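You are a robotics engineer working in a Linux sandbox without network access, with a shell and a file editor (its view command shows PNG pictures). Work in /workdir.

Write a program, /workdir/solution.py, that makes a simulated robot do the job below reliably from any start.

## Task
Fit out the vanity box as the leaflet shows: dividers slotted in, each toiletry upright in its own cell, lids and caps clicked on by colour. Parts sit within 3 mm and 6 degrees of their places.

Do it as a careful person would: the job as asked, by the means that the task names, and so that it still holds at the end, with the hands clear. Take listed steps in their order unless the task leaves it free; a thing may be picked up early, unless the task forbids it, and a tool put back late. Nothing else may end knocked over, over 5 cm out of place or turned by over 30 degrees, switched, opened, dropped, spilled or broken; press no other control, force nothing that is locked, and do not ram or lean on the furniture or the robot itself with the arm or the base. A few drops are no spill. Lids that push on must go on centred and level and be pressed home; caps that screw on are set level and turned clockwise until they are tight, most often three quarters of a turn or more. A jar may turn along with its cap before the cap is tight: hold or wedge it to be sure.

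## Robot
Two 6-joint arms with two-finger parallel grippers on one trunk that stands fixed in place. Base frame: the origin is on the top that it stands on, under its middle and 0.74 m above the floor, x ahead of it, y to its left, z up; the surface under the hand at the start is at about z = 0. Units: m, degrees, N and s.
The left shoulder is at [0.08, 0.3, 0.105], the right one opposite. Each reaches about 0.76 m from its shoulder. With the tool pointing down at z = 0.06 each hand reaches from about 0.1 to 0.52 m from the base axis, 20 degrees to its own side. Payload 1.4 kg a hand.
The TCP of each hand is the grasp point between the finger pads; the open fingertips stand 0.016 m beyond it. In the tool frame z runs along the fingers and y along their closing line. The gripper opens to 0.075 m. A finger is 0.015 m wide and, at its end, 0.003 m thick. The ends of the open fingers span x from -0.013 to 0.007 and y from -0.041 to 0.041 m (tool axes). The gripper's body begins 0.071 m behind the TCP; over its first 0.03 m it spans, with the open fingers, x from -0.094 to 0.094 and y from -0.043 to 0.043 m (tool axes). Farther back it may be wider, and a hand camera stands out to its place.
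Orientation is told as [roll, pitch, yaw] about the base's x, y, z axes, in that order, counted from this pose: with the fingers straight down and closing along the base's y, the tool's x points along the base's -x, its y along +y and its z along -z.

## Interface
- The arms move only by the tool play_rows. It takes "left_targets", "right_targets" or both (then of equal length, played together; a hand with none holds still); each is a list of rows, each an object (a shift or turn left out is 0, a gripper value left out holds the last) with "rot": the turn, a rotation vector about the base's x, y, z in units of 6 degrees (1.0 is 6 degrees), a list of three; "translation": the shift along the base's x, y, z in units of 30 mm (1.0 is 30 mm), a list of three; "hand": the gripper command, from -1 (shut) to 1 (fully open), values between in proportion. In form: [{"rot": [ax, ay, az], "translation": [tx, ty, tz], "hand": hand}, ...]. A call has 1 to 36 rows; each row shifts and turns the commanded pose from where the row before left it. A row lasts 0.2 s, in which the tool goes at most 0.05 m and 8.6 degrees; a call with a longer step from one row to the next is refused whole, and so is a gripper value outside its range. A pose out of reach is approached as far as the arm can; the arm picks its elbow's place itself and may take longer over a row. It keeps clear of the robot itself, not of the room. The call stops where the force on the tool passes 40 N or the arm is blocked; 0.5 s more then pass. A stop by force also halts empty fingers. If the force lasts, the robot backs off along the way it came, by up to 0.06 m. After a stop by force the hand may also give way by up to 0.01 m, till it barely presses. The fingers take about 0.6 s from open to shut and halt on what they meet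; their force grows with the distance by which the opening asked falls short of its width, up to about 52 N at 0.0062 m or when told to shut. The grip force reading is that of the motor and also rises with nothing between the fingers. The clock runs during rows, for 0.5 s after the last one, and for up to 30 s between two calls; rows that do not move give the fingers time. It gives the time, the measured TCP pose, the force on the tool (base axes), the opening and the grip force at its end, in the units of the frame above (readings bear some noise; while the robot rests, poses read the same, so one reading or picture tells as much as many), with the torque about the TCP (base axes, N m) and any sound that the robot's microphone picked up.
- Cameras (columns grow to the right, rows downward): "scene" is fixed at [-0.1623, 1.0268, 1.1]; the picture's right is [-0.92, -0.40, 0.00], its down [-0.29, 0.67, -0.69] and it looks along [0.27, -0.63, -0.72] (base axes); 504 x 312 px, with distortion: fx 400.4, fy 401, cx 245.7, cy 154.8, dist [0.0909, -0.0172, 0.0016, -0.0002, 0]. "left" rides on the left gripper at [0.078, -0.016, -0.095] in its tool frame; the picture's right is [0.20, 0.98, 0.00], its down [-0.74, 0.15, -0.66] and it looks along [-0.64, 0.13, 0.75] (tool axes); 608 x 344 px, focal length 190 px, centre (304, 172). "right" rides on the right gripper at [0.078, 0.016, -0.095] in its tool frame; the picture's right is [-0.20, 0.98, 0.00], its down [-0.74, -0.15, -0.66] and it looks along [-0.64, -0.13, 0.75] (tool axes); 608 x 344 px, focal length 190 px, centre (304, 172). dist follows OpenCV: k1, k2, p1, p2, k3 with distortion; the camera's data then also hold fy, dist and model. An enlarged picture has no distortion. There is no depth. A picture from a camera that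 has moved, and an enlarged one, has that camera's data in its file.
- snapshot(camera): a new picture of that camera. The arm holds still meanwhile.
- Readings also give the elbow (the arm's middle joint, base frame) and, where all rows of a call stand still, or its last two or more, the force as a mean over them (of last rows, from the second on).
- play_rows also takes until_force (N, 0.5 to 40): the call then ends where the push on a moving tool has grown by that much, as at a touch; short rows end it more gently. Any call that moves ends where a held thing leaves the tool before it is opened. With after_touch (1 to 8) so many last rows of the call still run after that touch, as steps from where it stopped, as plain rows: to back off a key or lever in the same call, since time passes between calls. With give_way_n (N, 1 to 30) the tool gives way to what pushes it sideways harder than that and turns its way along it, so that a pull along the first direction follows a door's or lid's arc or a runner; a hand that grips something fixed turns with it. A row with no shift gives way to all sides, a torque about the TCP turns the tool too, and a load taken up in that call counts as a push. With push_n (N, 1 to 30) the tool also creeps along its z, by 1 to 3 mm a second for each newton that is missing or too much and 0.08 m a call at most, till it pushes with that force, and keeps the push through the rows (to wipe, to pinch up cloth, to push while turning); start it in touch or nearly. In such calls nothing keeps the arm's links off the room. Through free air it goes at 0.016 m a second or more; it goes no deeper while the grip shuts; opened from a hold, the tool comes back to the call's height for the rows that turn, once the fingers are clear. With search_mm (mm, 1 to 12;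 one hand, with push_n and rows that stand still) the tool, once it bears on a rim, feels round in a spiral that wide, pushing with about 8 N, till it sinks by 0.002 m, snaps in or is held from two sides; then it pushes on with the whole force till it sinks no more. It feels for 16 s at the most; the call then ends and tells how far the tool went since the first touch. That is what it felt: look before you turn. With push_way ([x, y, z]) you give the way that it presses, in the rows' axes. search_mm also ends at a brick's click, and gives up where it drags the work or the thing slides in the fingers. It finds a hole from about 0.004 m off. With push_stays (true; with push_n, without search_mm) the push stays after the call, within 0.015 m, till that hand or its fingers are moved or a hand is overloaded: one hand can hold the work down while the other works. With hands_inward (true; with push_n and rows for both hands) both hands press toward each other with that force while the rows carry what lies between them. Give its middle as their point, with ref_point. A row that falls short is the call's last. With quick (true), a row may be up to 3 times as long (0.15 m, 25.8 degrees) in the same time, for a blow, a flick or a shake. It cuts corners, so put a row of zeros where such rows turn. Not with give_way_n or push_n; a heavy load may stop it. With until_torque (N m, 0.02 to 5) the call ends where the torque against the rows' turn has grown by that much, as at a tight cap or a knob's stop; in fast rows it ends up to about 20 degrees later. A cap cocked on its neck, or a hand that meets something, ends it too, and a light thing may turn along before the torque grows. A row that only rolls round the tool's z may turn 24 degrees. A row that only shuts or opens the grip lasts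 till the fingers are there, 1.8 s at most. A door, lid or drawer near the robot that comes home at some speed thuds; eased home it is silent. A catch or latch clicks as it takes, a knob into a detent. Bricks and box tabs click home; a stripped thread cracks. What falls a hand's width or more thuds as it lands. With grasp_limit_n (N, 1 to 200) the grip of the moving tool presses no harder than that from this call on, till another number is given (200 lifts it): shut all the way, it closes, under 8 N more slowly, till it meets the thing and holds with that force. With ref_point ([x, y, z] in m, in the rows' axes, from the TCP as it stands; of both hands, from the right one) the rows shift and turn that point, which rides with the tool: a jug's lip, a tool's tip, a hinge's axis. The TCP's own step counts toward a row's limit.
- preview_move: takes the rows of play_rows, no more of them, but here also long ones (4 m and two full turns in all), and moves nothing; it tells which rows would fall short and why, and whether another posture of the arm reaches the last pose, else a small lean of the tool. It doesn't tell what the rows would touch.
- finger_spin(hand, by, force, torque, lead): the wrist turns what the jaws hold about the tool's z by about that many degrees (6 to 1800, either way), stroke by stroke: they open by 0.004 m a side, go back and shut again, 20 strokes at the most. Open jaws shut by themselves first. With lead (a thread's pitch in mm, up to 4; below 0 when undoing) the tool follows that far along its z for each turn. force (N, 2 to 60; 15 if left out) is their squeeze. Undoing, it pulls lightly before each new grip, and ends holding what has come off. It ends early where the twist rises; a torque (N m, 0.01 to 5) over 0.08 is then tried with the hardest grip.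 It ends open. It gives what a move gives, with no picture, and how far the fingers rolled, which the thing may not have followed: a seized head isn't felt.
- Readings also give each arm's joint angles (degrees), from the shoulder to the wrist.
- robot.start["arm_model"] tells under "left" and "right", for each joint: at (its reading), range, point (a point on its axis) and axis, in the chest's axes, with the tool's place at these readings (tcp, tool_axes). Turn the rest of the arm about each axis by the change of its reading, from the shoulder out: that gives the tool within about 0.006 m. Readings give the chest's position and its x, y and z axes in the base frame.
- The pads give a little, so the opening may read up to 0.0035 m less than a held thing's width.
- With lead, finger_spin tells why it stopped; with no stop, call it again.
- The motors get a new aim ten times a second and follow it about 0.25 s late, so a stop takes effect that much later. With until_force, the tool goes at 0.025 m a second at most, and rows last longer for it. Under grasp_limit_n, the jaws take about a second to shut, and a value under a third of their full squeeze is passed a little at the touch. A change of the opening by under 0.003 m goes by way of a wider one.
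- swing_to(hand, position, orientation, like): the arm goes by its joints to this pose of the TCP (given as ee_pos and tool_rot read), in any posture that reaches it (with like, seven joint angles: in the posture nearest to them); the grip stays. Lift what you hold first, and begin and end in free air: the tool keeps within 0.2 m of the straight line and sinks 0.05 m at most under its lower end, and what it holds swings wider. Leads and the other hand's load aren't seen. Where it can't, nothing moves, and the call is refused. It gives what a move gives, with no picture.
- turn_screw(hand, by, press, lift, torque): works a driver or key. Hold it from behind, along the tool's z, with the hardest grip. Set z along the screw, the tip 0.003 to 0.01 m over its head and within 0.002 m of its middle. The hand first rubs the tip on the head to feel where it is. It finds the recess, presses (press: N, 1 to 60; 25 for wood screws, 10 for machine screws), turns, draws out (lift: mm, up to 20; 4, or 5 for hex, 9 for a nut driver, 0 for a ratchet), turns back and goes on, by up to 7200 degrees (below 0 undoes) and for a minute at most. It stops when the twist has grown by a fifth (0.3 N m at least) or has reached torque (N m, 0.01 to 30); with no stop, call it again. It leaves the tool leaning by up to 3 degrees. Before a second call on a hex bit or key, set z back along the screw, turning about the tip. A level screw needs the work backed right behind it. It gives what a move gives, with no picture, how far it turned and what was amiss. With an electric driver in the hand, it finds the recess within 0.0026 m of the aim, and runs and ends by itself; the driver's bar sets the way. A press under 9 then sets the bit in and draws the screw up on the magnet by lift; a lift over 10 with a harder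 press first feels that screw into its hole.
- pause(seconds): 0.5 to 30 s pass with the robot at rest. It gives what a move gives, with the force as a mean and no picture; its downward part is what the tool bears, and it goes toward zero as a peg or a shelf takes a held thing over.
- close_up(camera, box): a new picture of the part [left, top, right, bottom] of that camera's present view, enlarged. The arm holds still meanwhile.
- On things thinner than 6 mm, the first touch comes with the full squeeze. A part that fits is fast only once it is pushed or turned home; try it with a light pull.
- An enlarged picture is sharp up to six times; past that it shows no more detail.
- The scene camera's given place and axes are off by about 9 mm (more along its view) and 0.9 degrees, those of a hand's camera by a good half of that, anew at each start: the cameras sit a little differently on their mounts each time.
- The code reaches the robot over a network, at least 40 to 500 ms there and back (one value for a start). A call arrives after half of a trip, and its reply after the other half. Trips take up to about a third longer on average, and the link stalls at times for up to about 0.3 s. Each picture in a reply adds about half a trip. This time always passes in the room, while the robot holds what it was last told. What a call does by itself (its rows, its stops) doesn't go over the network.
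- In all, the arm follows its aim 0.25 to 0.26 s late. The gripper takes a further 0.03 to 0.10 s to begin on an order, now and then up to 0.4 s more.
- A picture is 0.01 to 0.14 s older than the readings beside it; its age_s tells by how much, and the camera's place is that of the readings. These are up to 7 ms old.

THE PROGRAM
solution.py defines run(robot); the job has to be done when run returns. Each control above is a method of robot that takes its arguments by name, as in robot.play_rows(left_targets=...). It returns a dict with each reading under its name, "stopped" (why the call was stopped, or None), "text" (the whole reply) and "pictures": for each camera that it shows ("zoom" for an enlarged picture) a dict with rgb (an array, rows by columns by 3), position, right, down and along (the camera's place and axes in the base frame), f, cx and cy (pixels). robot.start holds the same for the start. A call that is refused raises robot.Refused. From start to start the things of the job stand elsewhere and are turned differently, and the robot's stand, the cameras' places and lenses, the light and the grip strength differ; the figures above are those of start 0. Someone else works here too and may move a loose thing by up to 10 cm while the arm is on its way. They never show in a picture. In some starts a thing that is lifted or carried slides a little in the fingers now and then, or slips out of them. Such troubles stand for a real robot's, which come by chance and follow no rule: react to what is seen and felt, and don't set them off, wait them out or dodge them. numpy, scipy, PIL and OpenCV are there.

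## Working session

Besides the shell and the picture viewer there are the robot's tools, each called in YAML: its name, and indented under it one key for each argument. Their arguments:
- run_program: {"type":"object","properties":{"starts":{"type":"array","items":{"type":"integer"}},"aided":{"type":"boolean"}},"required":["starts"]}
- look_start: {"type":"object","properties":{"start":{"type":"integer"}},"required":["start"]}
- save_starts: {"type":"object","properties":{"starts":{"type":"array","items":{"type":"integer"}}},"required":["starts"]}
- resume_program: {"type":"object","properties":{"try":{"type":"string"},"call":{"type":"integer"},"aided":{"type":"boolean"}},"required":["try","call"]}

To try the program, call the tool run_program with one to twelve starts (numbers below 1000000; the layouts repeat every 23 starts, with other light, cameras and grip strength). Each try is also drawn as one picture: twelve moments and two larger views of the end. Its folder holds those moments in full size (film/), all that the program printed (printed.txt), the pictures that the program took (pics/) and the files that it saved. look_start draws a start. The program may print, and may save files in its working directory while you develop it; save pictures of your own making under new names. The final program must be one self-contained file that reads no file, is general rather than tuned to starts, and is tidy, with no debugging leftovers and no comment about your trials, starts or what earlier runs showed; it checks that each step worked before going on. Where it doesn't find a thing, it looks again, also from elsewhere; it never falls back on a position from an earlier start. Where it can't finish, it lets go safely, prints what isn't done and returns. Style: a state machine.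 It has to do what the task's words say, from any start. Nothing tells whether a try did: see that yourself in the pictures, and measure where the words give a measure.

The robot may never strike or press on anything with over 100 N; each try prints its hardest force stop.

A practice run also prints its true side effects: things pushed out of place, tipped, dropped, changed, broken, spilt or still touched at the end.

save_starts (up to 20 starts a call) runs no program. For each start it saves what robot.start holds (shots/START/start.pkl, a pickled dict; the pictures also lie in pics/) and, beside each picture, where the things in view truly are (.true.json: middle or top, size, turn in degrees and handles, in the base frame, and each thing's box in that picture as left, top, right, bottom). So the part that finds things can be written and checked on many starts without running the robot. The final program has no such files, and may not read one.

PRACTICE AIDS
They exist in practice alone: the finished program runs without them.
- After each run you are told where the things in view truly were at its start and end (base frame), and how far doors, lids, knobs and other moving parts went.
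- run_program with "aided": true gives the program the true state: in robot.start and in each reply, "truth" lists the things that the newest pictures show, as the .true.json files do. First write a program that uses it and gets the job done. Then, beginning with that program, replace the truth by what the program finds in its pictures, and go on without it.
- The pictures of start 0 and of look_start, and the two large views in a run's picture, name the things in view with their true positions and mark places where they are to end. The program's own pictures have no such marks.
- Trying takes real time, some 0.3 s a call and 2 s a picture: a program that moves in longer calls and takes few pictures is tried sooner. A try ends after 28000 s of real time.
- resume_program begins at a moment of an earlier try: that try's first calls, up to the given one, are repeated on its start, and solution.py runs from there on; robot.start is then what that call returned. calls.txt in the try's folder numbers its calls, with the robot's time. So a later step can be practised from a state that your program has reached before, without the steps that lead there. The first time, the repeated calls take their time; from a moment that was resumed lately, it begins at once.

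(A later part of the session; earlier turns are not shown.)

run_program:
  starts: [131,132,135,137,138,139,140,141]
  aided: true

```text
start 131: the program ran to its end; ended at 1425 s after 1041 calls; force stops 0; side effects: none; picture: runs/048_start131/film.png
truly, at the start (base frame, m): vanity box middle [0.315, 0.206, 0.023], turned -95.0 degrees; long divider middle [0.163, 0.485, 0.025], turned -90.0 degrees; short divider middle [0.263, 0.485, 0.025], turned -90.0 degrees; long divider middle [0.213, 0.485, 0.025], turned -90.0 degrees; short divider middle [0.313, 0.485, 0.025], turned -90.0 degrees; rose water bottle middle [0.351, 0.393, 0.05], turned -92.0 degrees; hair oil bottle middle [0.073, 0.488, 0.047], turned -119.0 degrees; talc tin middle [0.589, 0.465, 0.051], turned -84.0 degrees; cotton bud tub middle [0.101, 0.039, 0.04], turned 92.0 degrees; sandal soap carton middle [0.432, -0.335, 0.033], turned 179.0 degrees; henna carton middle [0.37, 0.043, 0.042], turned -95.0 degrees; cold cream pot middle [0.135, -0.214, 0.036], turned -126.0 degrees; balm pot middle [0.079, -0.074, 0.028], turned 136.0 degrees; face clay pot middle [0.508, -0.222, 0.028], turned 60.0 degrees; rose water cap middle [0.26, -0.241, 0.018], turned -59.0 degrees; hair oil cap middle [0.248, -0.072, 0.018], turned -114.0 degrees
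truly, at the end (base frame, m): vanity box middle [0.315, 0.206, 0.023], turned -95.0 degrees; long divider middle [0.344, 0.203, 0.027], turned 85.0 degrees; short divider middle [0.318, 0.237, 0.027], turned 175.0 degrees; long divider middle [0.287, 0.208, 0.027], turned 85.0 degrees; short divider middle [0.312, 0.174, 0.027], turned 175.0 degrees; rose water bottle middle [0.377, 0.263, 0.052], turned -135.0 degrees; hair oil bottle middle [0.372, 0.201, 0.057], turned -125.0 degrees; talc tin middle [0.367, 0.138, 0.061], turned 174.0 degrees; cotton bud tub middle [0.321, 0.269, 0.05], turned -61.0 degrees; sandal soap carton middle [0.316, 0.205, 0.043], turned -96.0 degrees; henna carton middle [0.309, 0.143, 0.048], turned -95.0 degrees; cold cream pot middle [0.264, 0.273, 0.038], turned -159.0 degrees; balm pot middle [0.258, 0.211, 0.038], turned -5.0 degrees; face clay pot middle [0.253, 0.149, 0.038], turned 71.0 degrees; rose water cap middle [0.377, 0.263, 0.092], turned -27.0 degrees; hair oil cap middle [0.372, 0.201, 0.102], turned -28.0 degrees
approach, short divider: no clear way
approach, short divider: no clear way
approach, short divider: no clear way
carry, hair oil bottle: test drop
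carry, cold cream lid: test drop
grasp, cold cream lid: something holds the hand back
The vanity box is fitted out.
calls 1041 pics 257 real 2057 cpu 204 MB 495

start 132: the program ran to its end; ended at 1312 s after 809 calls; force stops 0; side effects: none; picture: runs/048_start132/film.png
truly, at the start (base frame, m): vanity box middle [0.325, 0.132, 0.023], turned 109.0 degrees; long divider middle [0.213, 0.435, 0.025], turned -90.0 degrees; short divider middle [0.313, 0.435, 0.025], turned -90.0 degrees; long divider middle [0.263, 0.435, 0.025], turned -90.0 degrees; short divider middle [0.363, 0.435, 0.025], turned -90.0 degrees; rose water bottle middle [0.47, 0.368, 0.05], turned -161.0 degrees; hair oil bottle middle [0.358, 0.645, 0.021], turned -180.0 degrees; talc tin middle [0.561, 0.611, 0.051], turned 138.0 degrees; cotton bud tub middle [0.425, -0.053, 0.048], turned -75.0 degrees; sandal soap carton middle [0.355, -0.135, 0.041], turned 118.0 degrees; henna carton middle [0.475, -0.161, 0.046], turned 179.0 degrees; cold cream pot middle [0.355, -0.334, 0.028], turned -33.0 degrees; balm pot middle [0.337, -0.055, 0.036], turned 96.0 degrees; face clay pot middle [0.583, -0.219, 0.028], turned 60.0 degrees; rose water cap middle [0.162, -0.33, 0.01], turned 133.0 degrees; hair oil cap middle [0.29, -0.129, 0.018], turned 153.0 degrees
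truly, at the end (base frame, m): vanity box middle [0.325, 0.132, 0.023], turned 109.0 degrees; long divider middle [0.297, 0.123, 0.027], turned 109.0 degrees; short divider middle [0.334, 0.102, 0.027], turned -161.0 degrees; long divider middle [0.351, 0.141, 0.027], turned 109.0 degrees; short divider middle [0.314, 0.162, 0.027], turned -161.0 degrees; rose water bottle middle [0.29, 0.054, 0.052], turned 93.0 degrees; hair oil bottle middle [0.271, 0.114, 0.057], turned -85.0 degrees; talc tin middle [0.25, 0.173, 0.061], turned -16.0 degrees; cotton bud tub middle [0.344, 0.074, 0.05], turned -67.0 degrees; sandal soap carton middle [0.325, 0.133, 0.043], turned 109.0 degrees; henna carton middle [0.303, 0.191, 0.048], turned 109.0 degrees; cold cream pot middle [0.355, -0.334, 0.028], turned -33.0 degrees; balm pot middle [0.337, -0.055, 0.036], turned 96.0 degrees; face clay pot middle [0.583, -0.219, 0.028], turned 60.0 degrees; rose water cap middle [0.29, 0.054, 0.092], turned 150.0 degrees; hair oil cap middle [0.271, 0.114, 0.102], turned 169.0 degrees
carry, hair oil bottle: test drop
   [434] stopped: stopped in row 11 (left hand): the held thing left the tool; the commanded pose is now the measured one
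carry, talc tin: stopped in row 11 (left hand): the held thing left the tool; the commanded pose is now the measured one
approach, cold cream pot: the robot would not get there
approach, cold cream pot: the robot would not get there
approach, cold cream pot: the robot would not get there
approach, cold cream pot: the robot would not get there
approach, cold cream pot: the robot would not get there
approach, cold cream pot: the robot would not get there
approach, cold cream pot: the robot would not get there
approach, balm pot: the robot would not get there
approach, balm pot: the robot would not get there
approach, balm pot: the robot would not get there
approach, balm pot: the robot would not get there
approach, balm pot: the robot would not get there
approach, balm pot: the robot would not get there
approach, balm pot: the robot would not get there
review, the table: the robot would not get there
review, the table: the robot would not get there
review, the table: the robot would not get there
review, the table: the robot would not get there
review, the table: the robot would not get there
review, the table: the robot would not get there
review, the table: the robot would not get there
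review, the table: the robot would not get there
Not done: cold cream pot, balm pot, face clay pot, cold cream lid, balm lid, face clay lid
calls 809 pics 170 real 1875 cpu 281 MB 380

start 135: the program ran to its end; ended at 1653 s after 1128 calls; force stops 0; side effects: none; picture: runs/048_start135/film.png
truly, at the start (base frame, m): vanity box middle [0.291, 0.172, 0.023], turned -90.0 degrees; long divider middle [0.213, 0.435, 0.025], turned -90.0 degrees; short divider middle [0.313, 0.435, 0.025], turned -90.0 degrees; long divider middle [0.263, 0.435, 0.025], turned -90.0 degrees; short divider middle [0.363, 0.435, 0.025], turned -90.0 degrees; rose water bottle middle [0.589, 0.496, 0.042], turned -163.0 degrees; hair oil bottle middle [0.145, 0.528, 0.047], turned -15.0 degrees; talc tin middle [0.478, 0.095, 0.051], turned 171.0 degrees; cotton bud tub middle [0.1, 0.111, 0.04], turned 94.0 degrees; sandal soap carton middle [0.445, -0.272, 0.041], turned 148.0 degrees; henna carton middle [0.305, -0.065, 0.046], turned -20.0 degrees; cold cream pot middle [0.489, -0.191, 0.036], turned -48.0 degrees; balm pot middle [0.252, -0.335, 0.028], turned -79.0 degrees; face clay pot middle [0.34, -0.173, 0.036], turned 43.0 degrees; rose water cap middle [0.267, -0.256, 0.018], turned 54.0 degrees; hair oil cap middle [0.262, -0.18, 0.018], turned 109.0 degrees
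truly, at the end (base frame, m): vanity box middle [0.291, 0.172, 0.023], turned -90.0 degrees; long divider middle [0.32, 0.172, 0.027], turned 90.0 degrees; short divider middle [0.291, 0.204, 0.027], turned -180.0 degrees; long divider middle [0.263, 0.172, 0.027], turned 90.0 degrees; short divider middle [0.291, 0.141, 0.027], turned -180.0 degrees; rose water bottle middle [0.348, 0.236, 0.052], turned -136.0 degrees; hair oil bottle middle [0.347, 0.173, 0.057], turned 180.0 degrees; talc tin middle [0.349, 0.111, 0.061], turned 173.0 degrees; cotton bud tub middle [0.29, 0.236, 0.05], turned -68.0 degrees; sandal soap carton middle [0.29, 0.173, 0.043], turned -90.0 degrees; henna carton middle [0.292, 0.109, 0.048], turned -90.0 degrees; cold cream pot middle [0.235, 0.236, 0.038], turned -49.0 degrees; balm pot middle [0.298, 0.161, 0.097], turned -73.0 degrees; face clay pot middle [0.234, 0.108, 0.038], turned -69.0 degrees; rose water cap middle [0.348, 0.236, 0.092], turned 85.0 degrees; hair oil cap middle [0.347, 0.173, 0.102], turned 20.0 degrees
carry, henna carton: test drop
approach, balm pot: the robot would not get there
carry, balm pot: test drop
approach, face clay lid: there is no room for the hand
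grasp, face clay lid: the fingers do not get round it
approach, face clay lid: there is no room for the hand
Not done: balm pot, balm lid
calls 1128 pics 276 real 2202 cpu 226 MB 470

start 137: the program ran to its end; ended at 1703 s after 1174 calls; force stops 0; side effects: none; picture: runs/048_start137/film.png
truly, at the start (base frame, m): vanity box middle [0.312, -0.186, 0.023], turned -59.0 degrees; long divider middle [0.15, 0.112, 0.025], turned -92.0 degrees; short divider middle [0.25, 0.109, 0.025], turned -92.0 degrees; long divider middle [0.2, 0.11, 0.025], turned -92.0 degrees; short divider middle [0.3, 0.107, 0.025], turned -92.0 degrees; rose water bottle middle [0.557, 0.081, 0.042], turned 86.0 degrees; hair oil bottle middle [0.359, 0.011, 0.055], turned -52.0 degrees; talc tin middle [0.394, 0.185, 0.059], turned 9.0 degrees; cotton bud tub middle [0.432, -0.47, 0.048], turned -29.0 degrees; sandal soap carton middle [0.482, -0.59, 0.037], turned -6.0 degrees; henna carton middle [0.507, -0.66, 0.038], turned 179.0 degrees; cold cream pot middle [0.407, -0.748, 0.028], turned 92.0 degrees; balm pot middle [0.29, -0.418, 0.036], turned 114.0 degrees; face clay pot middle [0.068, -0.565, 0.028], turned 154.0 degrees; rose water cap middle [0.273, -0.58, 0.018], turned -51.0 degrees; hair oil cap middle [0.265, -0.494, 0.018], turned 87.0 degrees
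truly, at the end (base frame, m): vanity box middle [0.312, -0.186, 0.023], turned -59.0 degrees; long divider middle [0.337, -0.171, 0.027], turned 121.0 degrees; short divider middle [0.296, -0.159, 0.027], turned -149.0 degrees; long divider middle [0.288, -0.2, 0.027], turned 121.0 degrees; short divider middle [0.329, -0.212, 0.027], turned -149.0 degrees; rose water bottle middle [0.328, -0.102, 0.052], turned 76.0 degrees; hair oil bottle middle [0.361, -0.156, 0.057], turned 66.0 degrees; talc tin middle [0.394, -0.21, 0.061], turned 34.0 degrees; cotton bud tub middle [0.28, -0.132, 0.05], turned 39.0 degrees; sandal soap carton middle [0.312, -0.185, 0.043], turned -60.0 degrees; henna carton middle [0.344, -0.241, 0.048], turned 121.0 degrees; cold cream pot middle [0.276, -0.578, 0.032], turned 61.0 degrees; balm pot middle [0.264, -0.215, 0.038], turned -76.0 degrees; face clay pot middle [0.296, -0.268, 0.038], turned 44.0 degrees; rose water cap middle [0.328, -0.102, 0.092], turned 55.0 degrees; hair oil cap middle [0.361, -0.156, 0.102], turned -112.0 degrees
carry, henna carton: test drop
carry, cold cream pot: test drop
Not done: cold cream pot, cold cream lid
calls 1174 pics 301 real 2342 cpu 228 MB 549

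start 138: the program ran to its end; ended at 1816 s after 1131 calls; force stops 0; side effects: none; picture: runs/048_start138/film.png
truly, at the start (base frame, m): vanity box middle [0.29, 0.154, 0.023], turned -177.0 degrees; long divider middle [0.163, 0.485, 0.025], turned -90.0 degrees; short divider middle [0.263, 0.485, 0.025], turned -90.0 degrees; long divider middle [0.213, 0.485, 0.025], turned -90.0 degrees; short divider middle [0.313, 0.485, 0.025], turned -90.0 degrees; rose water bottle middle [0.239, 0.615, 0.05], turned 179.0 degrees; hair oil bottle middle [0.298, 0.321, 0.047], turned 95.0 degrees; talc tin middle [0.593, 0.497, 0.051], turned -33.0 degrees; cotton bud tub middle [0.304, -0.298, 0.022], turned 176.0 degrees; sandal soap carton middle [0.491, -0.2, 0.033], turned -85.0 degrees; henna carton middle [0.477, -0.073, 0.038], turned 84.0 degrees; cold cream pot middle [0.371, -0.276, 0.028], turned 2.0 degrees; balm pot middle [0.037, -0.165, 0.028], turned 104.0 degrees; face clay pot middle [0.35, -0.152, 0.036], turned -175.0 degrees; rose water cap middle [0.26, -0.269, 0.012], turned 180.0 degrees; hair oil cap middle [0.255, -0.094, 0.018], turned 39.0 degrees
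truly, at the end (base frame, m): vanity box middle [0.29, 0.154, 0.023], turned -177.0 degrees; long divider middle [0.291, 0.126, 0.027], turned -177.0 degrees; long divider middle [0.288, 0.183, 0.027], turned -177.0 degrees; short divider middle [0.258, 0.152, 0.027], turned 93.0 degrees; rose water bottle middle [0.356, 0.101, 0.052], turned 45.0 degrees; hair oil bottle middle [0.293, 0.097, 0.057], turned 89.0 degrees; talc tin middle [0.231, 0.094, 0.061], turned -50.0 degrees; cotton bud tub middle [0.352, 0.157, 0.05], turned 101.0 degrees; sandal soap carton middle [0.289, 0.153, 0.043], turned 2.0 degrees; henna carton middle [0.227, 0.15, 0.048], turned -177.0 degrees; cold cream pot middle [0.349, 0.214, 0.038], turned 17.0 degrees; balm pot middle [0.287, 0.21, 0.038], turned 105.0 degrees; face clay pot middle [0.222, 0.207, 0.038], turned 78.0 degrees; rose water cap middle [0.356, 0.101, 0.092], turned 76.0 degrees; hair oil cap middle [0.293, 0.097, 0.102], turned 92.0 degrees; cold cream lid middle [0.349, 0.214, 0.064], turned 71.0 degrees
carry, henna carton: test drop
carry, face clay lid: test drop
Not done: face clay lid
calls 1131 pics 275 real 2389 cpu 251 MB 482

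start 139: the program ran to its end; ended at 1720 s after 1152 calls; force stops 0; side effects: none; picture: runs/048_start139/film.png
truly, at the start (base frame, m): vanity box middle [0.294, -0.012, 0.023], turned -93.0 degrees; long divider middle [0.163, 0.285, 0.025], turned -90.0 degrees; short divider middle [0.263, 0.285, 0.025], turned -90.0 degrees; long divider middle [0.213, 0.285, 0.025], turned -90.0 degrees; short divider middle [0.313, 0.285, 0.025], turned -90.0 degrees; rose water bottle middle [0.125, 0.492, 0.042], turned 111.0 degrees; hair oil bottle middle [0.356, 0.376, 0.055], turned 111.0 degrees; talc tin middle [0.098, 0.102, 0.051], turned -125.0 degrees; cotton bud tub middle [0.437, -0.11, 0.04], turned 9.0 degrees; sandal soap carton middle [0.476, -0.298, 0.037], turned -101.0 degrees; henna carton middle [0.377, -0.226, 0.046], turned 70.0 degrees; cold cream pot middle [0.076, -0.068, 0.028], turned 92.0 degrees; balm pot middle [0.063, -0.465, 0.028], turned 111.0 degrees; face clay pot middle [0.564, -0.356, 0.028], turned 74.0 degrees; rose water cap middle [0.268, -0.412, 0.018], turned -54.0 degrees; hair oil cap middle [0.224, -0.251, 0.018], turned -36.0 degrees
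truly, at the end (base frame, m): vanity box middle [0.295, -0.012, 0.023], turned -93.0 degrees; long divider middle [0.323, -0.013, 0.027], turned -93.0 degrees; short divider middle [0.296, 0.02, 0.027], turned -3.0 degrees; long divider middle [0.266, -0.011, 0.027], turned -93.0 degrees; short divider middle [0.293, -0.043, 0.027], turned -3.0 degrees; rose water bottle middle [0.355, 0.049, 0.052], turned 65.0 degrees; hair oil bottle middle [0.352, -0.015, 0.057], turned 18.0 degrees; talc tin middle [0.348, -0.077, 0.061], turned -121.0 degrees; cotton bud tub middle [0.298, 0.051, 0.05], turned 5.0 degrees; sandal soap carton middle [0.294, -0.011, 0.043], turned -93.0 degrees; henna carton middle [0.291, -0.075, 0.048], turned 87.0 degrees; cold cream pot middle [0.24, 0.055, 0.038], turned 38.0 degrees; balm pot middle [0.237, -0.01, 0.038], turned 41.0 degrees; face clay pot middle [0.235, -0.073, 0.038], turned 48.0 degrees; rose water cap middle [0.355, 0.049, 0.092], turned 41.0 degrees; hair oil cap middle [0.352, -0.015, 0.102], turned -161.0 degrees
carry, sandal soap carton: test drop
carry, cold cream lid: test drop
The vanity box is fitted out.
calls 1152 pics 284 real 2324 cpu 216 MB 526

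start 140: the program ran to its end; ended at 1591 s after 995 calls; force stops 0; side effects: none; picture: runs/048_start140/film.png
truly, at the start (base frame, m): vanity box middle [0.307, 0.123, 0.023], turned -93.0 degrees; long divider middle [0.197, 0.416, 0.025], turned -85.0 degrees; short divider middle [0.297, 0.424, 0.025], turned -85.0 degrees; long divider middle [0.247, 0.42, 0.025], turned -85.0 degrees; short divider middle [0.347, 0.428, 0.025], turned -85.0 degrees; rose water bottle middle [0.403, 0.641, 0.021], turned -178.0 degrees; hair oil bottle middle [0.449, 0.31, 0.055], turned 97.0 degrees; talc tin middle [0.478, 0.192, 0.051], turned 107.0 degrees; cotton bud tub middle [0.382, -0.14, 0.048], turned -106.0 degrees; sandal soap carton middle [0.359, -0.394, 0.033], turned -108.0 degrees; henna carton middle [0.246, -0.166, 0.046], turned -91.0 degrees; cold cream pot middle [0.086, 0.088, 0.028], turned 92.0 degrees; balm pot middle [0.465, -0.263, 0.036], turned 27.0 degrees; face clay pot middle [0.451, -0.384, 0.028], turned 29.0 degrees; rose water cap middle [0.319, -0.226, 0.018], turned -19.0 degrees; hair oil cap middle [0.283, -0.105, 0.018], turned -4.0 degrees
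truly, at the end (base frame, m): vanity box middle [0.307, 0.123, 0.023], turned -93.0 degrees; long divider middle [0.336, 0.122, 0.027], turned 87.0 degrees; short divider middle [0.309, 0.155, 0.027], turned 177.0 degrees; long divider middle [0.279, 0.125, 0.027], turned 87.0 degrees; short divider middle [0.305, 0.092, 0.027], turned 177.0 degrees; rose water bottle middle [0.367, 0.183, 0.052], turned 21.0 degrees; hair oil bottle middle [0.363, 0.119, 0.057], turned 9.0 degrees; talc tin middle [0.36, 0.057, 0.061], turned 54.0 degrees; cotton bud tub middle [0.31, 0.185, 0.05], turned -21.0 degrees; sandal soap carton middle [0.307, 0.122, 0.043], turned 87.0 degrees; henna carton middle [0.302, 0.06, 0.048], turned -94.0 degrees; cold cream pot middle [0.254, 0.19, 0.038], turned -37.0 degrees; balm pot middle [0.25, 0.127, 0.038], turned -133.0 degrees; face clay pot middle [0.248, 0.063, 0.038], turned 125.0 degrees; rose water cap middle [0.367, 0.183, 0.092], turned -21.0 degrees; hair oil cap middle [0.363, 0.119, 0.102], turned 36.0 degrees
carry, sandal soap carton: test drop
carry, balm pot: test drop
The vanity box is fitted out.
calls 995 pics 242 real 2183 cpu 205 MB 453

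start 141: the program ran to its end; ended at 2138 s after 1235 calls; force stops 0; side effects: none; picture: runs/048_start141/film.png
truly, at the start (base frame, m): vanity box middle [0.317, 0.007, 0.023], turned 96.0 degrees; long divider middle [0.163, 0.285, 0.025], turned -90.0 degrees; short divider middle [0.263, 0.285, 0.025], turned -90.0 degrees; long divider middle [0.213, 0.285, 0.025], turned -90.0 degrees; short divider middle [0.313, 0.285, 0.025], turned -90.0 degrees; rose water bottle middle [0.434, 0.505, 0.042], turned -82.0 degrees; hair oil bottle middle [0.415, 0.169, 0.055], turned -44.0 degrees; talc tin middle [0.508, 0.411, 0.051], turned 159.0 degrees; cotton bud tub middle [0.392, -0.396, 0.048], turned -164.0 degrees; sandal soap carton middle [0.247, -0.16, 0.038], turned 171.0 degrees; henna carton middle [0.254, -0.35, 0.046], turned 128.0 degrees; cold cream pot middle [0.141, -0.007, 0.028], turned 69.0 degrees; balm pot middle [0.045, -0.45, 0.028], turned 104.0 degrees; face clay pot middle [0.47, -0.322, 0.032], turned 84.0 degrees; rose water cap middle [0.278, -0.46, 0.014], turned -143.0 degrees; hair oil cap middle [0.25, -0.264, 0.018], turned -109.0 degrees
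truly, at the end (base frame, m): vanity box middle [0.317, 0.007, 0.023], turned 96.0 degrees; long divider middle [0.288, 0.003, 0.027], turned -84.0 degrees; short divider middle [0.32, -0.024, 0.027], turned 6.0 degrees; long divider middle [0.345, 0.01, 0.027], turned 96.0 degrees; short divider middle [0.313, 0.038, 0.027], turned 6.0 degrees; rose water bottle middle [0.267, -0.062, 0.052], turned -107.0 degrees; hair oil bottle middle [0.259, 0.0, 0.057], turned -45.0 degrees; talc tin middle [0.253, 0.062, 0.061], turned 60.0 degrees; cotton bud tub middle [0.323, -0.056, 0.05], turned 117.0 degrees; sandal soap carton middle [0.316, 0.007, 0.043], turned 96.0 degrees; henna carton middle [0.308, 0.069, 0.048], turned 96.0 degrees; cold cream pot middle [0.38, -0.05, 0.038], turned 32.0 degrees; balm pot middle [0.315, 0.002, 0.104], turned -132.0 degrees; face clay pot middle [0.365, 0.076, 0.038], turned 92.0 degrees; rose water cap middle [0.267, -0.062, 0.092], turned 104.0 degrees; hair oil cap middle [0.259, 0.0, 0.102], turned 163.0 degrees
approach, long divider: no clear way
carry, henna carton: test drop
carry, balm pot: test drop
put_on, face clay lid: it does not go over its neck
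Not done: balm pot, balm lid
calls 1235 pics 316 real 2674 cpu 254 MB 465
```

```bash
cd /workdir/dev; grep -n TROUBLE ../runs/048_start132/say.txt | head -4 | cut -c1-100; c=$(grep "would not get" ../runs/048_start132/say.txt | head -1 | awk -F'[][]' '{print $2}'); python3 y2.py 048_start132 $((c-14)) $((c+6)) | cut -c1-230; sed -n 1,316p ../src/g_arm.py | sed -n '95,316p'
```

```text
298:[370] TROUBLE test drop
357:[434] TROUBLE stopped in row 11 (left hand): the held thing left the tool; the commanded pose is
592:[712] TROUBLE the robot would not get there
607:[722] TROUBLE the robot would not get there
698 play_ r 1 [293. 200.  97.] [ 73.  42.   0.  62.  42. 127.  44.] [-0.  5.  1.] 58  
699 preview_move ['right_targets'] 
700 play_ r 7 [294. 200. 138.] [ 73.  43.   0.  50.  53. 127.  44.] [-1. -8. -3.] 58  
701 play_ r 1 [294. 200. 138.] [ 73.  43.   0.  50.  53. 127.  44.] [-1.  0. -1.] 75  
702 close_up right
703 close_up right
704 close_up left
705 close_up left
706 preview_move ['left_targets'] 
707 play_ l 36 [222. 305. 329.] [  0. -33.   0.  83.  85.  91.  -3.] [ 0. -3.  5.] 5  
708 play_ l 11 [224. 305. 224.] [  0. -42.   0. 112.  73.  91.  -4.] [1. 1. 3.] 5  
709 preview_move ['right_targets'] right hand would fall short: row 2, 3, 4 (row 2: the arm would meet the other arm; short by 0.006 m and 0.0 degrees; another posture of the arm reache
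710 preview_move ['right_targets'] right hand would fall short: row 2, 3 (row 2: the arm would meet the other arm; short by 0.006 m and 0.0 degrees; another posture of the arm reaches t
711 preview_move ['right_targets'] right hand would fall short: row 2, 3 (row 2: the arm would meet the other arm; short by 0.006 m and 0.0 degrees; another posture of the arm reaches t
712 preview_move ['right_targets'] right hand would fall short: row 2, 3, 4 (row 2: the arm would meet the other arm; short by 0.006 m and 0.0 degrees; another posture of the arm reache
713 preview_move ['right_targets'] right hand would fall short: row 2, 3, 4, 5 (row 2: the arm would meet the other arm; short by 0.004 m and 0.0 degrees; another posture of the arm rea
714 preview_move ['right_targets'] right hand would fall short: row 2, 3, 4, 5 (row 2: the arm would meet the other arm; short by 0.004 m and 0.0 degrees; another posture of the arm rea
715 preview_move ['right_targets'] right hand would fall short: row 3, 4, 5, 6 (row 3: the arm would meet the other arm; short by 0.006 m and 0.0 degrees; no clear posture reaches the l
716 preview_move ['right_targets'] right hand would fall short: row 3, 4, 5, 6 (row 3: the arm would meet the other arm; short by 0.006 m and 0.0 degrees; no clear posture reaches the l
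717 preview_move ['right_targets'] 
718 play_ r 5 [294. 198. 143.] [ 73.  43.   0.  49.  54. 127.  44.] [-2. -8. -4.] 75  
        picture = link.reading["pictures"][side]
        self.given_mount = inv(link.measured(side)) @ camera_pose(picture)
        self.focal, self.centre = picture["f"], np.array([picture["cx"], picture["cy"]]) - 0.5
        self.size = np.array(picture["rgb"].shape[1::-1])
        self.errors, self.white = USUAL_ERRORS.copy(), np.full(3, 140.0)
        self.held, self.hold, self.drift, self.astray = None, None, np.zeros(6), False

    # -- where it is

    def slack(self, motors, errors):
        return errors[OFFSET] + errors[GIVE] * weight_torques(self.side, motors)

    def foot(self, errors):
        stand = pose(shoulder_axis(self.side))
        return nudged(stand, errors[FOOT]) @ inv(stand)

    def camera_for(self, motors, errors):
        hand = self.foot(errors) @ forward(self.side, motors + self.slack(motors, errors))
        return hand @ nudged(self.given_mount, errors[MOUNT])

    @property
    def base(self):
        return self.foot(self.errors)

    @property
    def mount(self):
        return nudged(self.given_mount, self.errors[MOUNT])

    @property
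    def motors(self):
        return inverse(self.side, self.link.measured(self.side))

    @property
    def posture(self):
        return self.posture_at(self.motors)

    @property
    def hand(self):
        return self.hand_at(self.posture)

    @property
    def width(self):
        return self.link.reading[self.side + "_width"]

    def posture_at(self, motors):
        return motors + self.slack(motors, self.errors)

    def hand_at(self, q):
        return self.base @ forward(self.side, q)

    def posture_for(self, T):
        return inverse(self.side, inv(self.base) @ T)

    def motors_for(self, q):
        return q - self.slack(q - self.slack(q, self.errors), self.errors)

    def room(self, q):
        return joint_room(self.motors_for(q))

    def way_up(self, hand):
        """The way up from a pose of the hand: plumb with a load, else within the plane of the fingers."""
        return EZ if self.held else way_out(hand)

    def limbs(self, q, margin=0.0):
        return Thing("arm", Balls(apply(self.base, link_balls(self.side, q)), LINK_RADII + margin * LINK_MARGINS), np.eye(4))

    def body(self, q, width, margin=0.0):
        """The arm as an obstacle."""
        centres, radii = hand_balls(self.side, round(width / MM))
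        hand = Thing("hand", Balls(centres[radii > 0], radii[radii > 0] + margin), self.hand_at(q))
        return [self.limbs(q, margin), hand] + hand_things(self.side, hand.T, width)[:2]

    # -- moving

    def send(self, aims, opening=None, **options):
        """Plays the joints' aims, one a row; longer moves are first put to the robot, which may find them out of bounds."""
        poses = [nudged(T, -self.drift) for T in forward(self.side, np.clip(aims, JOINT_LOW, JOINT_HIGH))]
        poses = in_steps([self.link.aims[self.side]] + poses)
        if len(poses) > 5:
            keys = np.unique(np.linspace(0, len(poses) - 1, 37).round().astype(int))
            verdict = self.link.robot.preview_move(**{self.side + "_targets": rows_for(poses[keys])})["text"]
            if "fall short" in verdict:
                say("preview", self.side, verdict[verdict.find("(row"):][:90], len(keys))  # dev
                raise OutOfBounds("the robot would not get there")
        for first in range(0, len(poses) - 1, 36):
            batch = poses[first:first + 37]
            self.play(rows_for(batch), batch[-1], opening, **options)
            if norm(twist_to(self.link.aims[self.side], batch[-1])[:3]) > 0.03:
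                raise Trouble("the robot did not get there")

    def play(self, rows, aim, opening=None, **options):
        if opening is not None:
            rows[0]["hand"] = float(np.clip(2 * opening / WIDEST - 1, -1, 1))
        stopped = self.link.play(self, rows, aim, **options)
        if self.held:
            self.held.T = self.hand @ self.hold
        if stopped:
            raise Trouble(stopped)

    def friction(self, motors):
        return FRICTION + LOAD_FRICTION * np.abs(weight_torques(self.side, motors))

    def give(self, motors, point, force):
        """How far the joints' aims must lie beyond them for a point in the tool's frame to bear down with so many N."""
        points, axes, T = chain(self.side, motors)
        return np.sum(np.cross(apply(T, point)[..., None, :] - points, -force * EZ) * axes, -1) / STIFFNESS

    def bearing(self, motors):
        """The aims at which the joints, without friction, would stay as they are under the load in the hand."""
        return motors + (self.give(motors, apply(self.hold, self.held.middle), -self.held.weight) if self.held else 0)

    @property
    def aims(self):
        aims = inverse(self.side, nudged(self.link.aims[self.side], self.drift))
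        return self.motors if np.isnan(aims).any() else aims

    @property
    def lead(self):
        """How far each joint's aim is ahead of it."""
        return self.aims - self.bearing(self.motors)

    def draw(self, postures, **options):
        """Draws the joints through postures, one a row, with their aims ahead by as much as friction holds them back.

        The robot's aim drifts a little from what it is told; afterwards the joints' lag shows by how much.
        """
        path = np.vstack([self.motors, self.motors_for(np.array(postures))])
        frictions = self.friction(path)
        leads = [np.clip(self.lead, -frictions[0], frictions[0])]
        for step, friction in zip(np.diff(path, axis=0), frictions[1:]):
            leads.append(np.sign(step) * friction + (leads[-1] - np.sign(step) * friction) * np.exp(-np.abs(step) / PRESLIDE))
        self.send(self.bearing(path[1:]) + leads[1:], **options)
        lead, friction, moved = leads[-1], frictions[-1], self.motors - path[0]
        slid = (np.abs(lead) > 0.8 * friction) & ((moved * np.sign(lead) > 1.5 * PRESLIDE) | (np.ptp(path, axis=0) > 2 * DEG))
        lag = np.where(slid, lead, np.clip(self.lead, -friction, friction))
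        drift = twist_to(self.link.aims[self.side], forward(self.side, self.bearing(self.motors) + lag))
        self.drift = drift / max(1, norm(drift[:3]) / (14 * MM), norm(drift[3:]) / (3.5 * DEG))
        if len(postures) > 1: LINES.append(f"      drift {self.side[0]} {(drift * U6).round(1)} {self.held.name if self.held else ''} z{np.sign(forward(self.side, path[-1])[2, 3] - forward(self.side, path[max(0, len(path) - 4)])[2, 3])} q3 {self.motors[2] / DEG:.0f}")  # dev
        if norm(forward(self.side, self.motors)[:3, 3] - forward(self.side, path[-1])[:3, 3]) > 22 * MM:
            self.astray = True
            raise Trouble("something holds the hand back")

    def paced(self, postures, speeds):
        """One posture a row along a path; speeds are the shares of full speed between its postures."""
        postures = np.array(postures)
        steps = twist_to(forward(self.side, postures[:-1]), forward(self.side, postures[1:]))
        rows = np.max([norm(steps[:, :3]) / 0.04, norm(steps[:, 3:]) / (6.5 * DEG),
                       np.abs(np.diff(postures, axis=0)).max(1) / (8 * DEG)], 0) / speeds
        marks = np.r_[0, np.cumsum(rows + 1e-9)]
        pace = np.r_[0.4, 0.75, np.ones(max(0, int(np.ceil(marks[-1] - 2.2)))), 0.7, 0.35] if marks[-1] > 1 else np.ones(1)
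        times = np.cumsum(pace) / pace.sum() * marks[-1]
        return np.array([np.interp(times, marks, joint) for joint in postures.T]).T

    def follow(self, postures, speeds=1.0, **options):
        """Goes along a path that begins where the arm is."""
        rows = self.paced([self.posture, *postures], speeds)
        self.draw([*rows, rows[-1]], **options)

    def line_to(self, T):
        """Postures along the straight line to a pose."""
        start = self.hand
        twist = twist_to(start, T)
        count = int(max(norm(twist[:3]) / (8 * MM), norm(twist[3:]) / (3 * DEG))) + 1
        postures = self.posture_for(np.array([nudged(start, twist * k / count) for k in range(1, count + 1)]))
        if self.room(postures).min() < -0.5 * DEG:
            raise Trouble("a pose is out of reach")
        return postures

    def glide(self, T, speed=0.4, **options):
        """Moves straight to a pose."""
        self.follow(self.line_to(T), speed, **options)

    def miss(self, T, points):
        """How far the worst of some points, given in the tool's frame, is from where the pose T would put it."""
        return norm((apply(self.hand, points) - apply(T, points)) * LEVEL).max()

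    def nudge(self, T, points):
        """A step toward a pose close by. A joint that moves lands a little off, so only those move that are worth it."""
        arms = apply(self.hand, points) - self.hand[:3, 3]
        twists = np.kron(np.eye(2), self.base[:3, :3]) @ jacobian(self.side, self.posture)
        J = ((twists[:3].T[:, None] + np.cross(twists[3:].T[:, None], arms)) * LEVEL).reshape(6, -1).T
        wanted, options = ((apply(T, points) - apply(self.hand, points)) * LEVEL).ravel(), []
        friction, lead = self.friction(self.motors), self.lead
        for moving in SUBSETS:
            A = J * moving
            step = np.linalg.solve(A.T @ A + len(points) * (0.3 * MM / DEG) ** 2 * np.eye(6), A.T @ wanted)
            scatter = moving * (0.03 * DEG + 0.12 * np.abs(np.sign(step) * friction - lead))
            options.append((np.sum((A @ step - wanted) ** 2) + np.sum((J * scatter) ** 2), step))
        return min(options, key=lambda each: each[0])[1]

    def settle(self, T, points, tolerance=0.8 * MM, tries=6):
        """Works the joints toward a pose nearby until the points are within the tolerance."""
        for _ in range(tries):
            if self.miss(T, points) < tolerance:
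                return
            if self.miss(T, points) > 10 * MM:
                self.glide(T)
            else:
                self.draw([self.posture + self.nudge(T, points)])

    def press(self, T, point, force):
        """Keeps the hand at a pose while a point in the tool's frame bears down with so many N."""
        motors = self.motors_for(self.posture_for(T))
        give, friction = self.give(motors, point, force), self.friction(motors)
        self.send(np.linspace(self.aims, motors + give + np.clip(give, -friction, friction), 4)[1:])

    def relax(self):
        """Stops pushing, wherever the hand is."""
        if (np.abs(self.lead) > 1.5 * self.friction(self.motors)).any():
            self.send(self.motors[None])

    def swing_up(self):
        """Lifts the hand a little by its joints, after which its aim is known."""
        T = forward(self.side, rise(self, self.motors, 0.02, self.way_up(self.hand))[-1])
        angles = Rotation.from_matrix(T[:3, :3] @ DOWN).as_euler("xyz", degrees=True)
        reply = self.link.call("swing_to", hand=self.side, position=T[:3, 3].tolist(), orientation=angles.tolist(),
                               like=self.link.reading[self.side + "_joint angles"])
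        self.link.aims[self.side] = self.link.measured(self.side) if reply["stopped"] else T
        self.drift, self.astray = np.zeros(6), False
        if self.held:
            self.held.T = self.hand @ self.hold
```

```bash
cd /workdir/dev; sed -n 1,38p ../src/i_paths.py; sed -n '/^def rise/,/^def lookout/p' ../src/i_paths.py | sed -n '8,125p'; grep -n "LINK_\|def link_balls" -A1 ../src/f_kinematics.py | head -30; python3 y2.py 048_start132 719 760 | cut -c1-140 | awk 'NR%3==1'
```

```text
# ---------------------------------------------------------------- clearance, paths and places to look from

FAR, WANTED_GAP, BERTH = 50 * MM, 22 * MM, 12 * MM
TUCKED = np.array([0, -45, 120, 55, 90, 0]) * DEG
RESTS = np.array([(turn, -42, 112, 75, 90, 0) for turn in (0, -20, -40, -60)] + [(0, -35, 90, 10, 90, 0)]) * DEG

# The robot keeps its arms out of these capsules (two ends and a radius): the mast, its foot, and each shoulder with its foot.
KEEP_OUT = [(np.array(a) * MM, np.array(b) * MM, radius * MM) for a, b, radius in
            [((23, 0, 50), (-187, 0, 500), 25), ((0, 0, 0), (0, 0, 36), 56)]
            + [((60, y, 90), (60, y, 98), 68) for y in (-300, 300)]
            + [((65, y - 78, 40), (65, y + 78, 40), 40) for y in (-300, 300)]]


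def segment_distance(points, a, b):
    along = np.clip(np.sum((points - a) * (b - a), -1) / np.sum((b - a) ** 2, -1), 0, 1)
    return norm(points - a - along[..., None] * (b - a))


def gaps(centres, radii, obstacles):
    """For sets of balls (sets, balls, 3): how far each set stays from the obstacles, up to FAR."""
    least = np.full(len(centres), FAR)
    flat, sizes = centres.reshape(-1, 3), np.tile(radii, len(centres))
    if not len(flat):
        return least
    low, high = flat.min(0) - radii.max() - FAR, flat.max(0) + radii.max() + FAR
    for thing in obstacles:
        corners = thing.corners
        bottom, top = corners.min(0), corners.max(0)
        if (bottom < high).all() and (top > low).all():
            near = np.flatnonzero(flat[:, 2] - sizes < top[2] + FAR / 2)
            near = near[(np.abs(flat[near] - (bottom + top) / 2) - sizes[near, None] < (top - bottom + FAR) / 2).all(1)]
            if len(near):
                np.minimum.at(least, near // len(radii), thing.distance(flat[near]) - sizes[near])
    return least


    wrist = apply(T, -TCP_FROM_WRIST) - shoulder_axis(arm.side)
    axis, across, lean, slide = unit(np.cross(wrist, EZ)), unit(np.cross(T[:3, 1], EZ)), 0.0, 0.0
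    for up in np.arange(0.01, height + 1e-6, 0.01):
        leans, found = lean + np.arange(0, 9, 1.0) * DEG, []
        turns = np.array([rot(axis * a) for a in leans]) @ T[:3, :3]
        for aside in slide + np.array([0, 4, -4, 8, -8, 12, -12]) * MM:
            options = arm.posture_for(pose(T[:3, 3] + up * way + aside * across, turns))
            for k in np.flatnonzero(arm.room(options) > min(2 * DEG, arm.room(q)))[:1]:
                gap = own_clearance(arm, options[k:k + 1], max(arm.width, 0.06))[0]
                found.append((min(gap, berth) - 0.1 * abs(aside - slide), gap, leans[k], aside, options[k]))
            if not found or found[-1][1] >= berth:
                break
        if not found:
            break
        _, _, lean, slide, posture = max(found, key=lambda each: each[0])
        postures.append(posture)
    return np.array(postures)


def between(a, b):
    count = int(np.abs(b - a).max() / (3 * DEG)) + 1
    return a + (b - a) * np.arange(1, count + 1)[:, None] / count


def plan_path(arm, goal, obstacles, width, rng, detour=0):
    """Postures and speeds that take the arm to the goal: up, across in the clear, and down.

    A detour is a random way, and the higher its number, the wider the berth it gives the robot's body.
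    """
    def free(postures):
        return room_for(arm, postures, obstacles, width)

    def ways_up(q):
        postures = rise(arm, q, 0.18, EZ, (1 + detour) * BERTH)
        room = free(postures)
        hemmed = np.flatnonzero(room < min(room[0] - 2 * MM, 6 * MM))
        top = hemmed[0] if len(hemmed) else len(postures)
        clear = np.flatnonzero(room[:top] >= min(WANTED_GAP, room[:top].max()))
        return [postures[:k + 1] for k in sorted({min(clear[0] + more, clear[-1]) for more in (0, 4, 9, 18)})]

    def tucked(q):
        return np.r_[q[0], TUCKED[1:4], q[4:]]

    ups, downs = ways_up(arm.posture), ways_up(goal)
    tries = sorted(([up, [], down] for up in ups for down in downs), key=lambda way: len(way[0]) + len(way[2]))
    for up, down in ((ups[0], downs[0]), (ups[-1], downs[-1])):
        a, b = up[-1], down[-1]
        tries += [[up, vias, down] for vias in ([tucked((a + b) / 2)], [tucked(a), tucked(b)], [tucked(a)], [tucked(b)])]
    if detour:
        tries = []
    for k in range(80):
        up, down = ups[rng.integers(len(ups))], downs[rng.integers(len(downs))]
        ends = [up[-1], down[-1]] if k % 2 else [(up[-1] + down[-1]) / 2]
        vias = [q + (tucked(q) - q) * rng.uniform() + rng.normal(0, [0.2, 0.2, 0.3, 0.4, 0.3, 0.5]) for q in ends]
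        if arm.room(np.array(vias)).min() > 3 * DEG:
            tries.append([up, vias, down])
    best = None
    for up, vias, down in tries:
        keys = [up[-1], *vias, down[-1]]
        across = np.vstack([up[-1:]] + [between(a, b) for a, b in zip(keys, keys[1:])])
        room = free(across)
        gone = np.r_[0, np.cumsum(norm(np.diff(arm.hand_at(across)[:, :3, 3], axis=0)))]
        wanted = np.minimum(WANTED_GAP, np.minimum(room[0] + 0.15 * gone, room[-1] + 0.15 * (gone[-1] - gone)) - MM)
        lack = (wanted - room).max() + (arm.room(across).min() < min(0, arm.room(across[0])))
        if best is None or lack < best[0]:
            best = lack, up, across, down
        if lack <= 0:
            break
    lack, up, across, down = best
    if lack > 0.6 * WANTED_GAP:
        raise Trouble("no clear way")
    speeds = np.r_[[0.45] * (len(up) - 1), [1.0 if lack <= 0 else 0.5] * (len(across) - 1), [0.45] * (len(down) - 1)]
    return np.vstack([up[1:], across[1:], down[-2::-1] if len(down) > 1 else down[:0]]), speeds


def viewpoint(arm, points, obstacles, hiders, rng, distance=0.25, elevation=55, unlike=(), facing=()):
    """A posture from which the hand's camera sees the points, or None, and what is amiss with it as a cost.

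    unlike lists postures to differ from, facing the directions from which the points are best seen.
    """
    count, target = 8000, points.mean(0)
    rising = np.clip(rng.normal(elevation, 14, count), 12, 88) * DEG
    bearing = rng.uniform(-np.pi, np.pi, count)
    away = distance * np.exp(rng.normal(0, 0.25, count))
    sight = spin(2, bearing) @ spin(1, np.pi / 2 + rising) @ spin(2, rng.uniform(-np.pi, np.pi, count))
    R = sight @ spin(0, -rng.uniform(12, 32, count) * DEG) @ spin(1, rng.normal(0, 14, count) * DEG)
    cameras = pose(target - away[:, None] * sight[..., 2], R)
    postures = arm.posture_for(cameras @ inv(arm.mount))
    good = arm.room(postures) > 5 * DEG
    postures, cameras = postures[good], cameras[good]
    X = np.einsum("nkj,nji->nki", points - cameras[:, None, :3, 3], cameras[:, :3, :3])
    framed = (np.abs(project(X, arm.focal, 0)) < arm.size / 2 - 8).all(-1)
    cost = (3 * (1 - framed.mean(1)) + np.abs(np.log(away[good] / distance)) + np.abs(rising[good] / DEG - elevation) / 40
            + 0.12 * norm(postures - arm.posture))
    if len(unlike):
        cost -= np.minimum(cdist(postures, np.array(unlike)).min(1), 1.5)
    if len(facing):
        cost += 2 * (1 - (unit(cameras[:, :3, 3] - target) @ np.transpose(facing)).max(1))
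    order = []
    for batch in np.array_split(np.argsort(cost), 1 + len(cost) // 80):
        if len(order) < 25:
            order += list(batch[room_for(arm, postures[batch], obstacles, arm.width) > WANTED_GAP])
    order = np.array(order[:30], int)
    if not len(order):
        if distance > 0.9:
            return None, np.inf
        return viewpoint(arm, points, obstacles, hiders, rng, 1.25 * distance, max(25, elevation - 8), unlike, facing)
    for k in order:
        eye, hand = cameras[k, :3, 3], cameras[k] @ inv(arm.mount)
        depth = cast(hiders + hand_things(arm.side, hand, arm.width), eye, unit(points - eye))[1]
        cost[k] += 3 * np.mean(framed[k] & (depth < norm(points - eye) - 8 * MM))
    return postures[order[cost[order].argmin()]], cost[order].min()


def lookout(arm, cells, need, obstacles, hiders, rng):
84:LINK_RADII = np.array([42] + [36] * 5 + [42, 36] + [30] * 4 + [38, 36, 34, 34]) * MM
85:LINK_MARGINS = np.array([1] * 7 + [2.2] * 9)  # the robot keeps the other arm farthest from the forearm and the wrist
86-
--
88:def link_balls(side, q):
89:    """Centres (..., 16, 3) of balls of LINK_RADII that cover the arm from the shoulder to the wrist."""
90-    points, axes, _ = chain(side, q)
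719 preview_move ['right_targets'] right hand would fall short: row 1, 2, 3, 4 (row 1: the arm would meet the other arm; short by 0.004 m an
722 preview_move ['right_targets'] right hand would fall short: row 1, 2, 3 (row 1: the arm would meet the other arm; short by 0.011 m and 0
725 preview_move ['right_targets'] right hand would fall short: row 1, 2, 3 (row 1: the arm would meet the other arm; short by 0.004 m and 0
728 preview_move ['right_targets'] right hand would fall short: row 1, 2, 3, 4 (row 1: the arm would meet the other arm; short by 0.004 m an
731 preview_move ['right_targets'] right hand would fall short: row 1, 2, 3, 4 (row 1: the arm would meet the other arm; short by 0.004 m an
734 preview_move ['right_targets'] right hand would fall short: row 1, 2, 3 (row 1: the arm would meet the other arm; short by 0.004 m and 0
737 preview_move ['right_targets'] right hand would fall short: row 1, 2, 3 (row 1: the arm would meet the other arm; short by 0.004 m and 0
740 preview_move ['right_targets'] right hand would fall short: row 1, 2, 3 (row 1: the arm would meet the other arm; short by 0.004 m and 0
743 preview_move ['right_targets'] right hand would fall short: row 1, 2, 3, 4 (row 1: the arm would meet the other arm; short by 0.004 m an
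746 preview_move ['right_targets'] right hand would fall short: row 1, 2, 3 (row 1: the arm would meet the other arm; short by 0.004 m and 0
749 preview_move ['right_targets'] right hand would fall short: row 1, 2, 3, 4 (row 1: the arm would meet the other arm; short by 0.004 m an
752 preview_move ['right_targets'] right hand would fall short: row 1, 2, 3, 4 (row 1: the arm would meet the other arm; short by 0.004 m an
755 preview_move ['right_targets'] right hand would fall short: row 1, 2, 3, 4 (row 1: the arm would meet the other arm; short by 0.004 m an
758 preview_move ['right_targets'] right hand would fall short: row 1, 2, 3, 4 (row 1: the arm would meet the other arm; short by 0.004 m an
```

```bash
cd /workdir/dev; python3 - <<'E'
import cv2,glob
f=sorted(glob.glob('/workdir/runs/048_start132/film/*'))[-1];i=cv2.imread(f);print(f,i.shape);cv2.imwrite('a.png',i)
E
grep -h "preview" ../runs/04[4-8]_start*/say.txt ../runs/03[78]_start*/say.txt | sed 's/.*row [0-9]*: //; s/;.*//' | sort | uniq -c; grep -c "other arm" ../runs/04[4-8]_start*/say.txt ../runs/03[78]_start*/say.txt | grep -v ":0"
```

```text
/workdir/runs/048_start132/film/11_1312s.png (400, 640, 3)
    103 the arm would meet the other arm
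../runs/048_start132/say.txt:94
../runs/048_start135/say.txt:4
../runs/037_start75/say.txt:4
../runs/037_start76/say.txt:1
```

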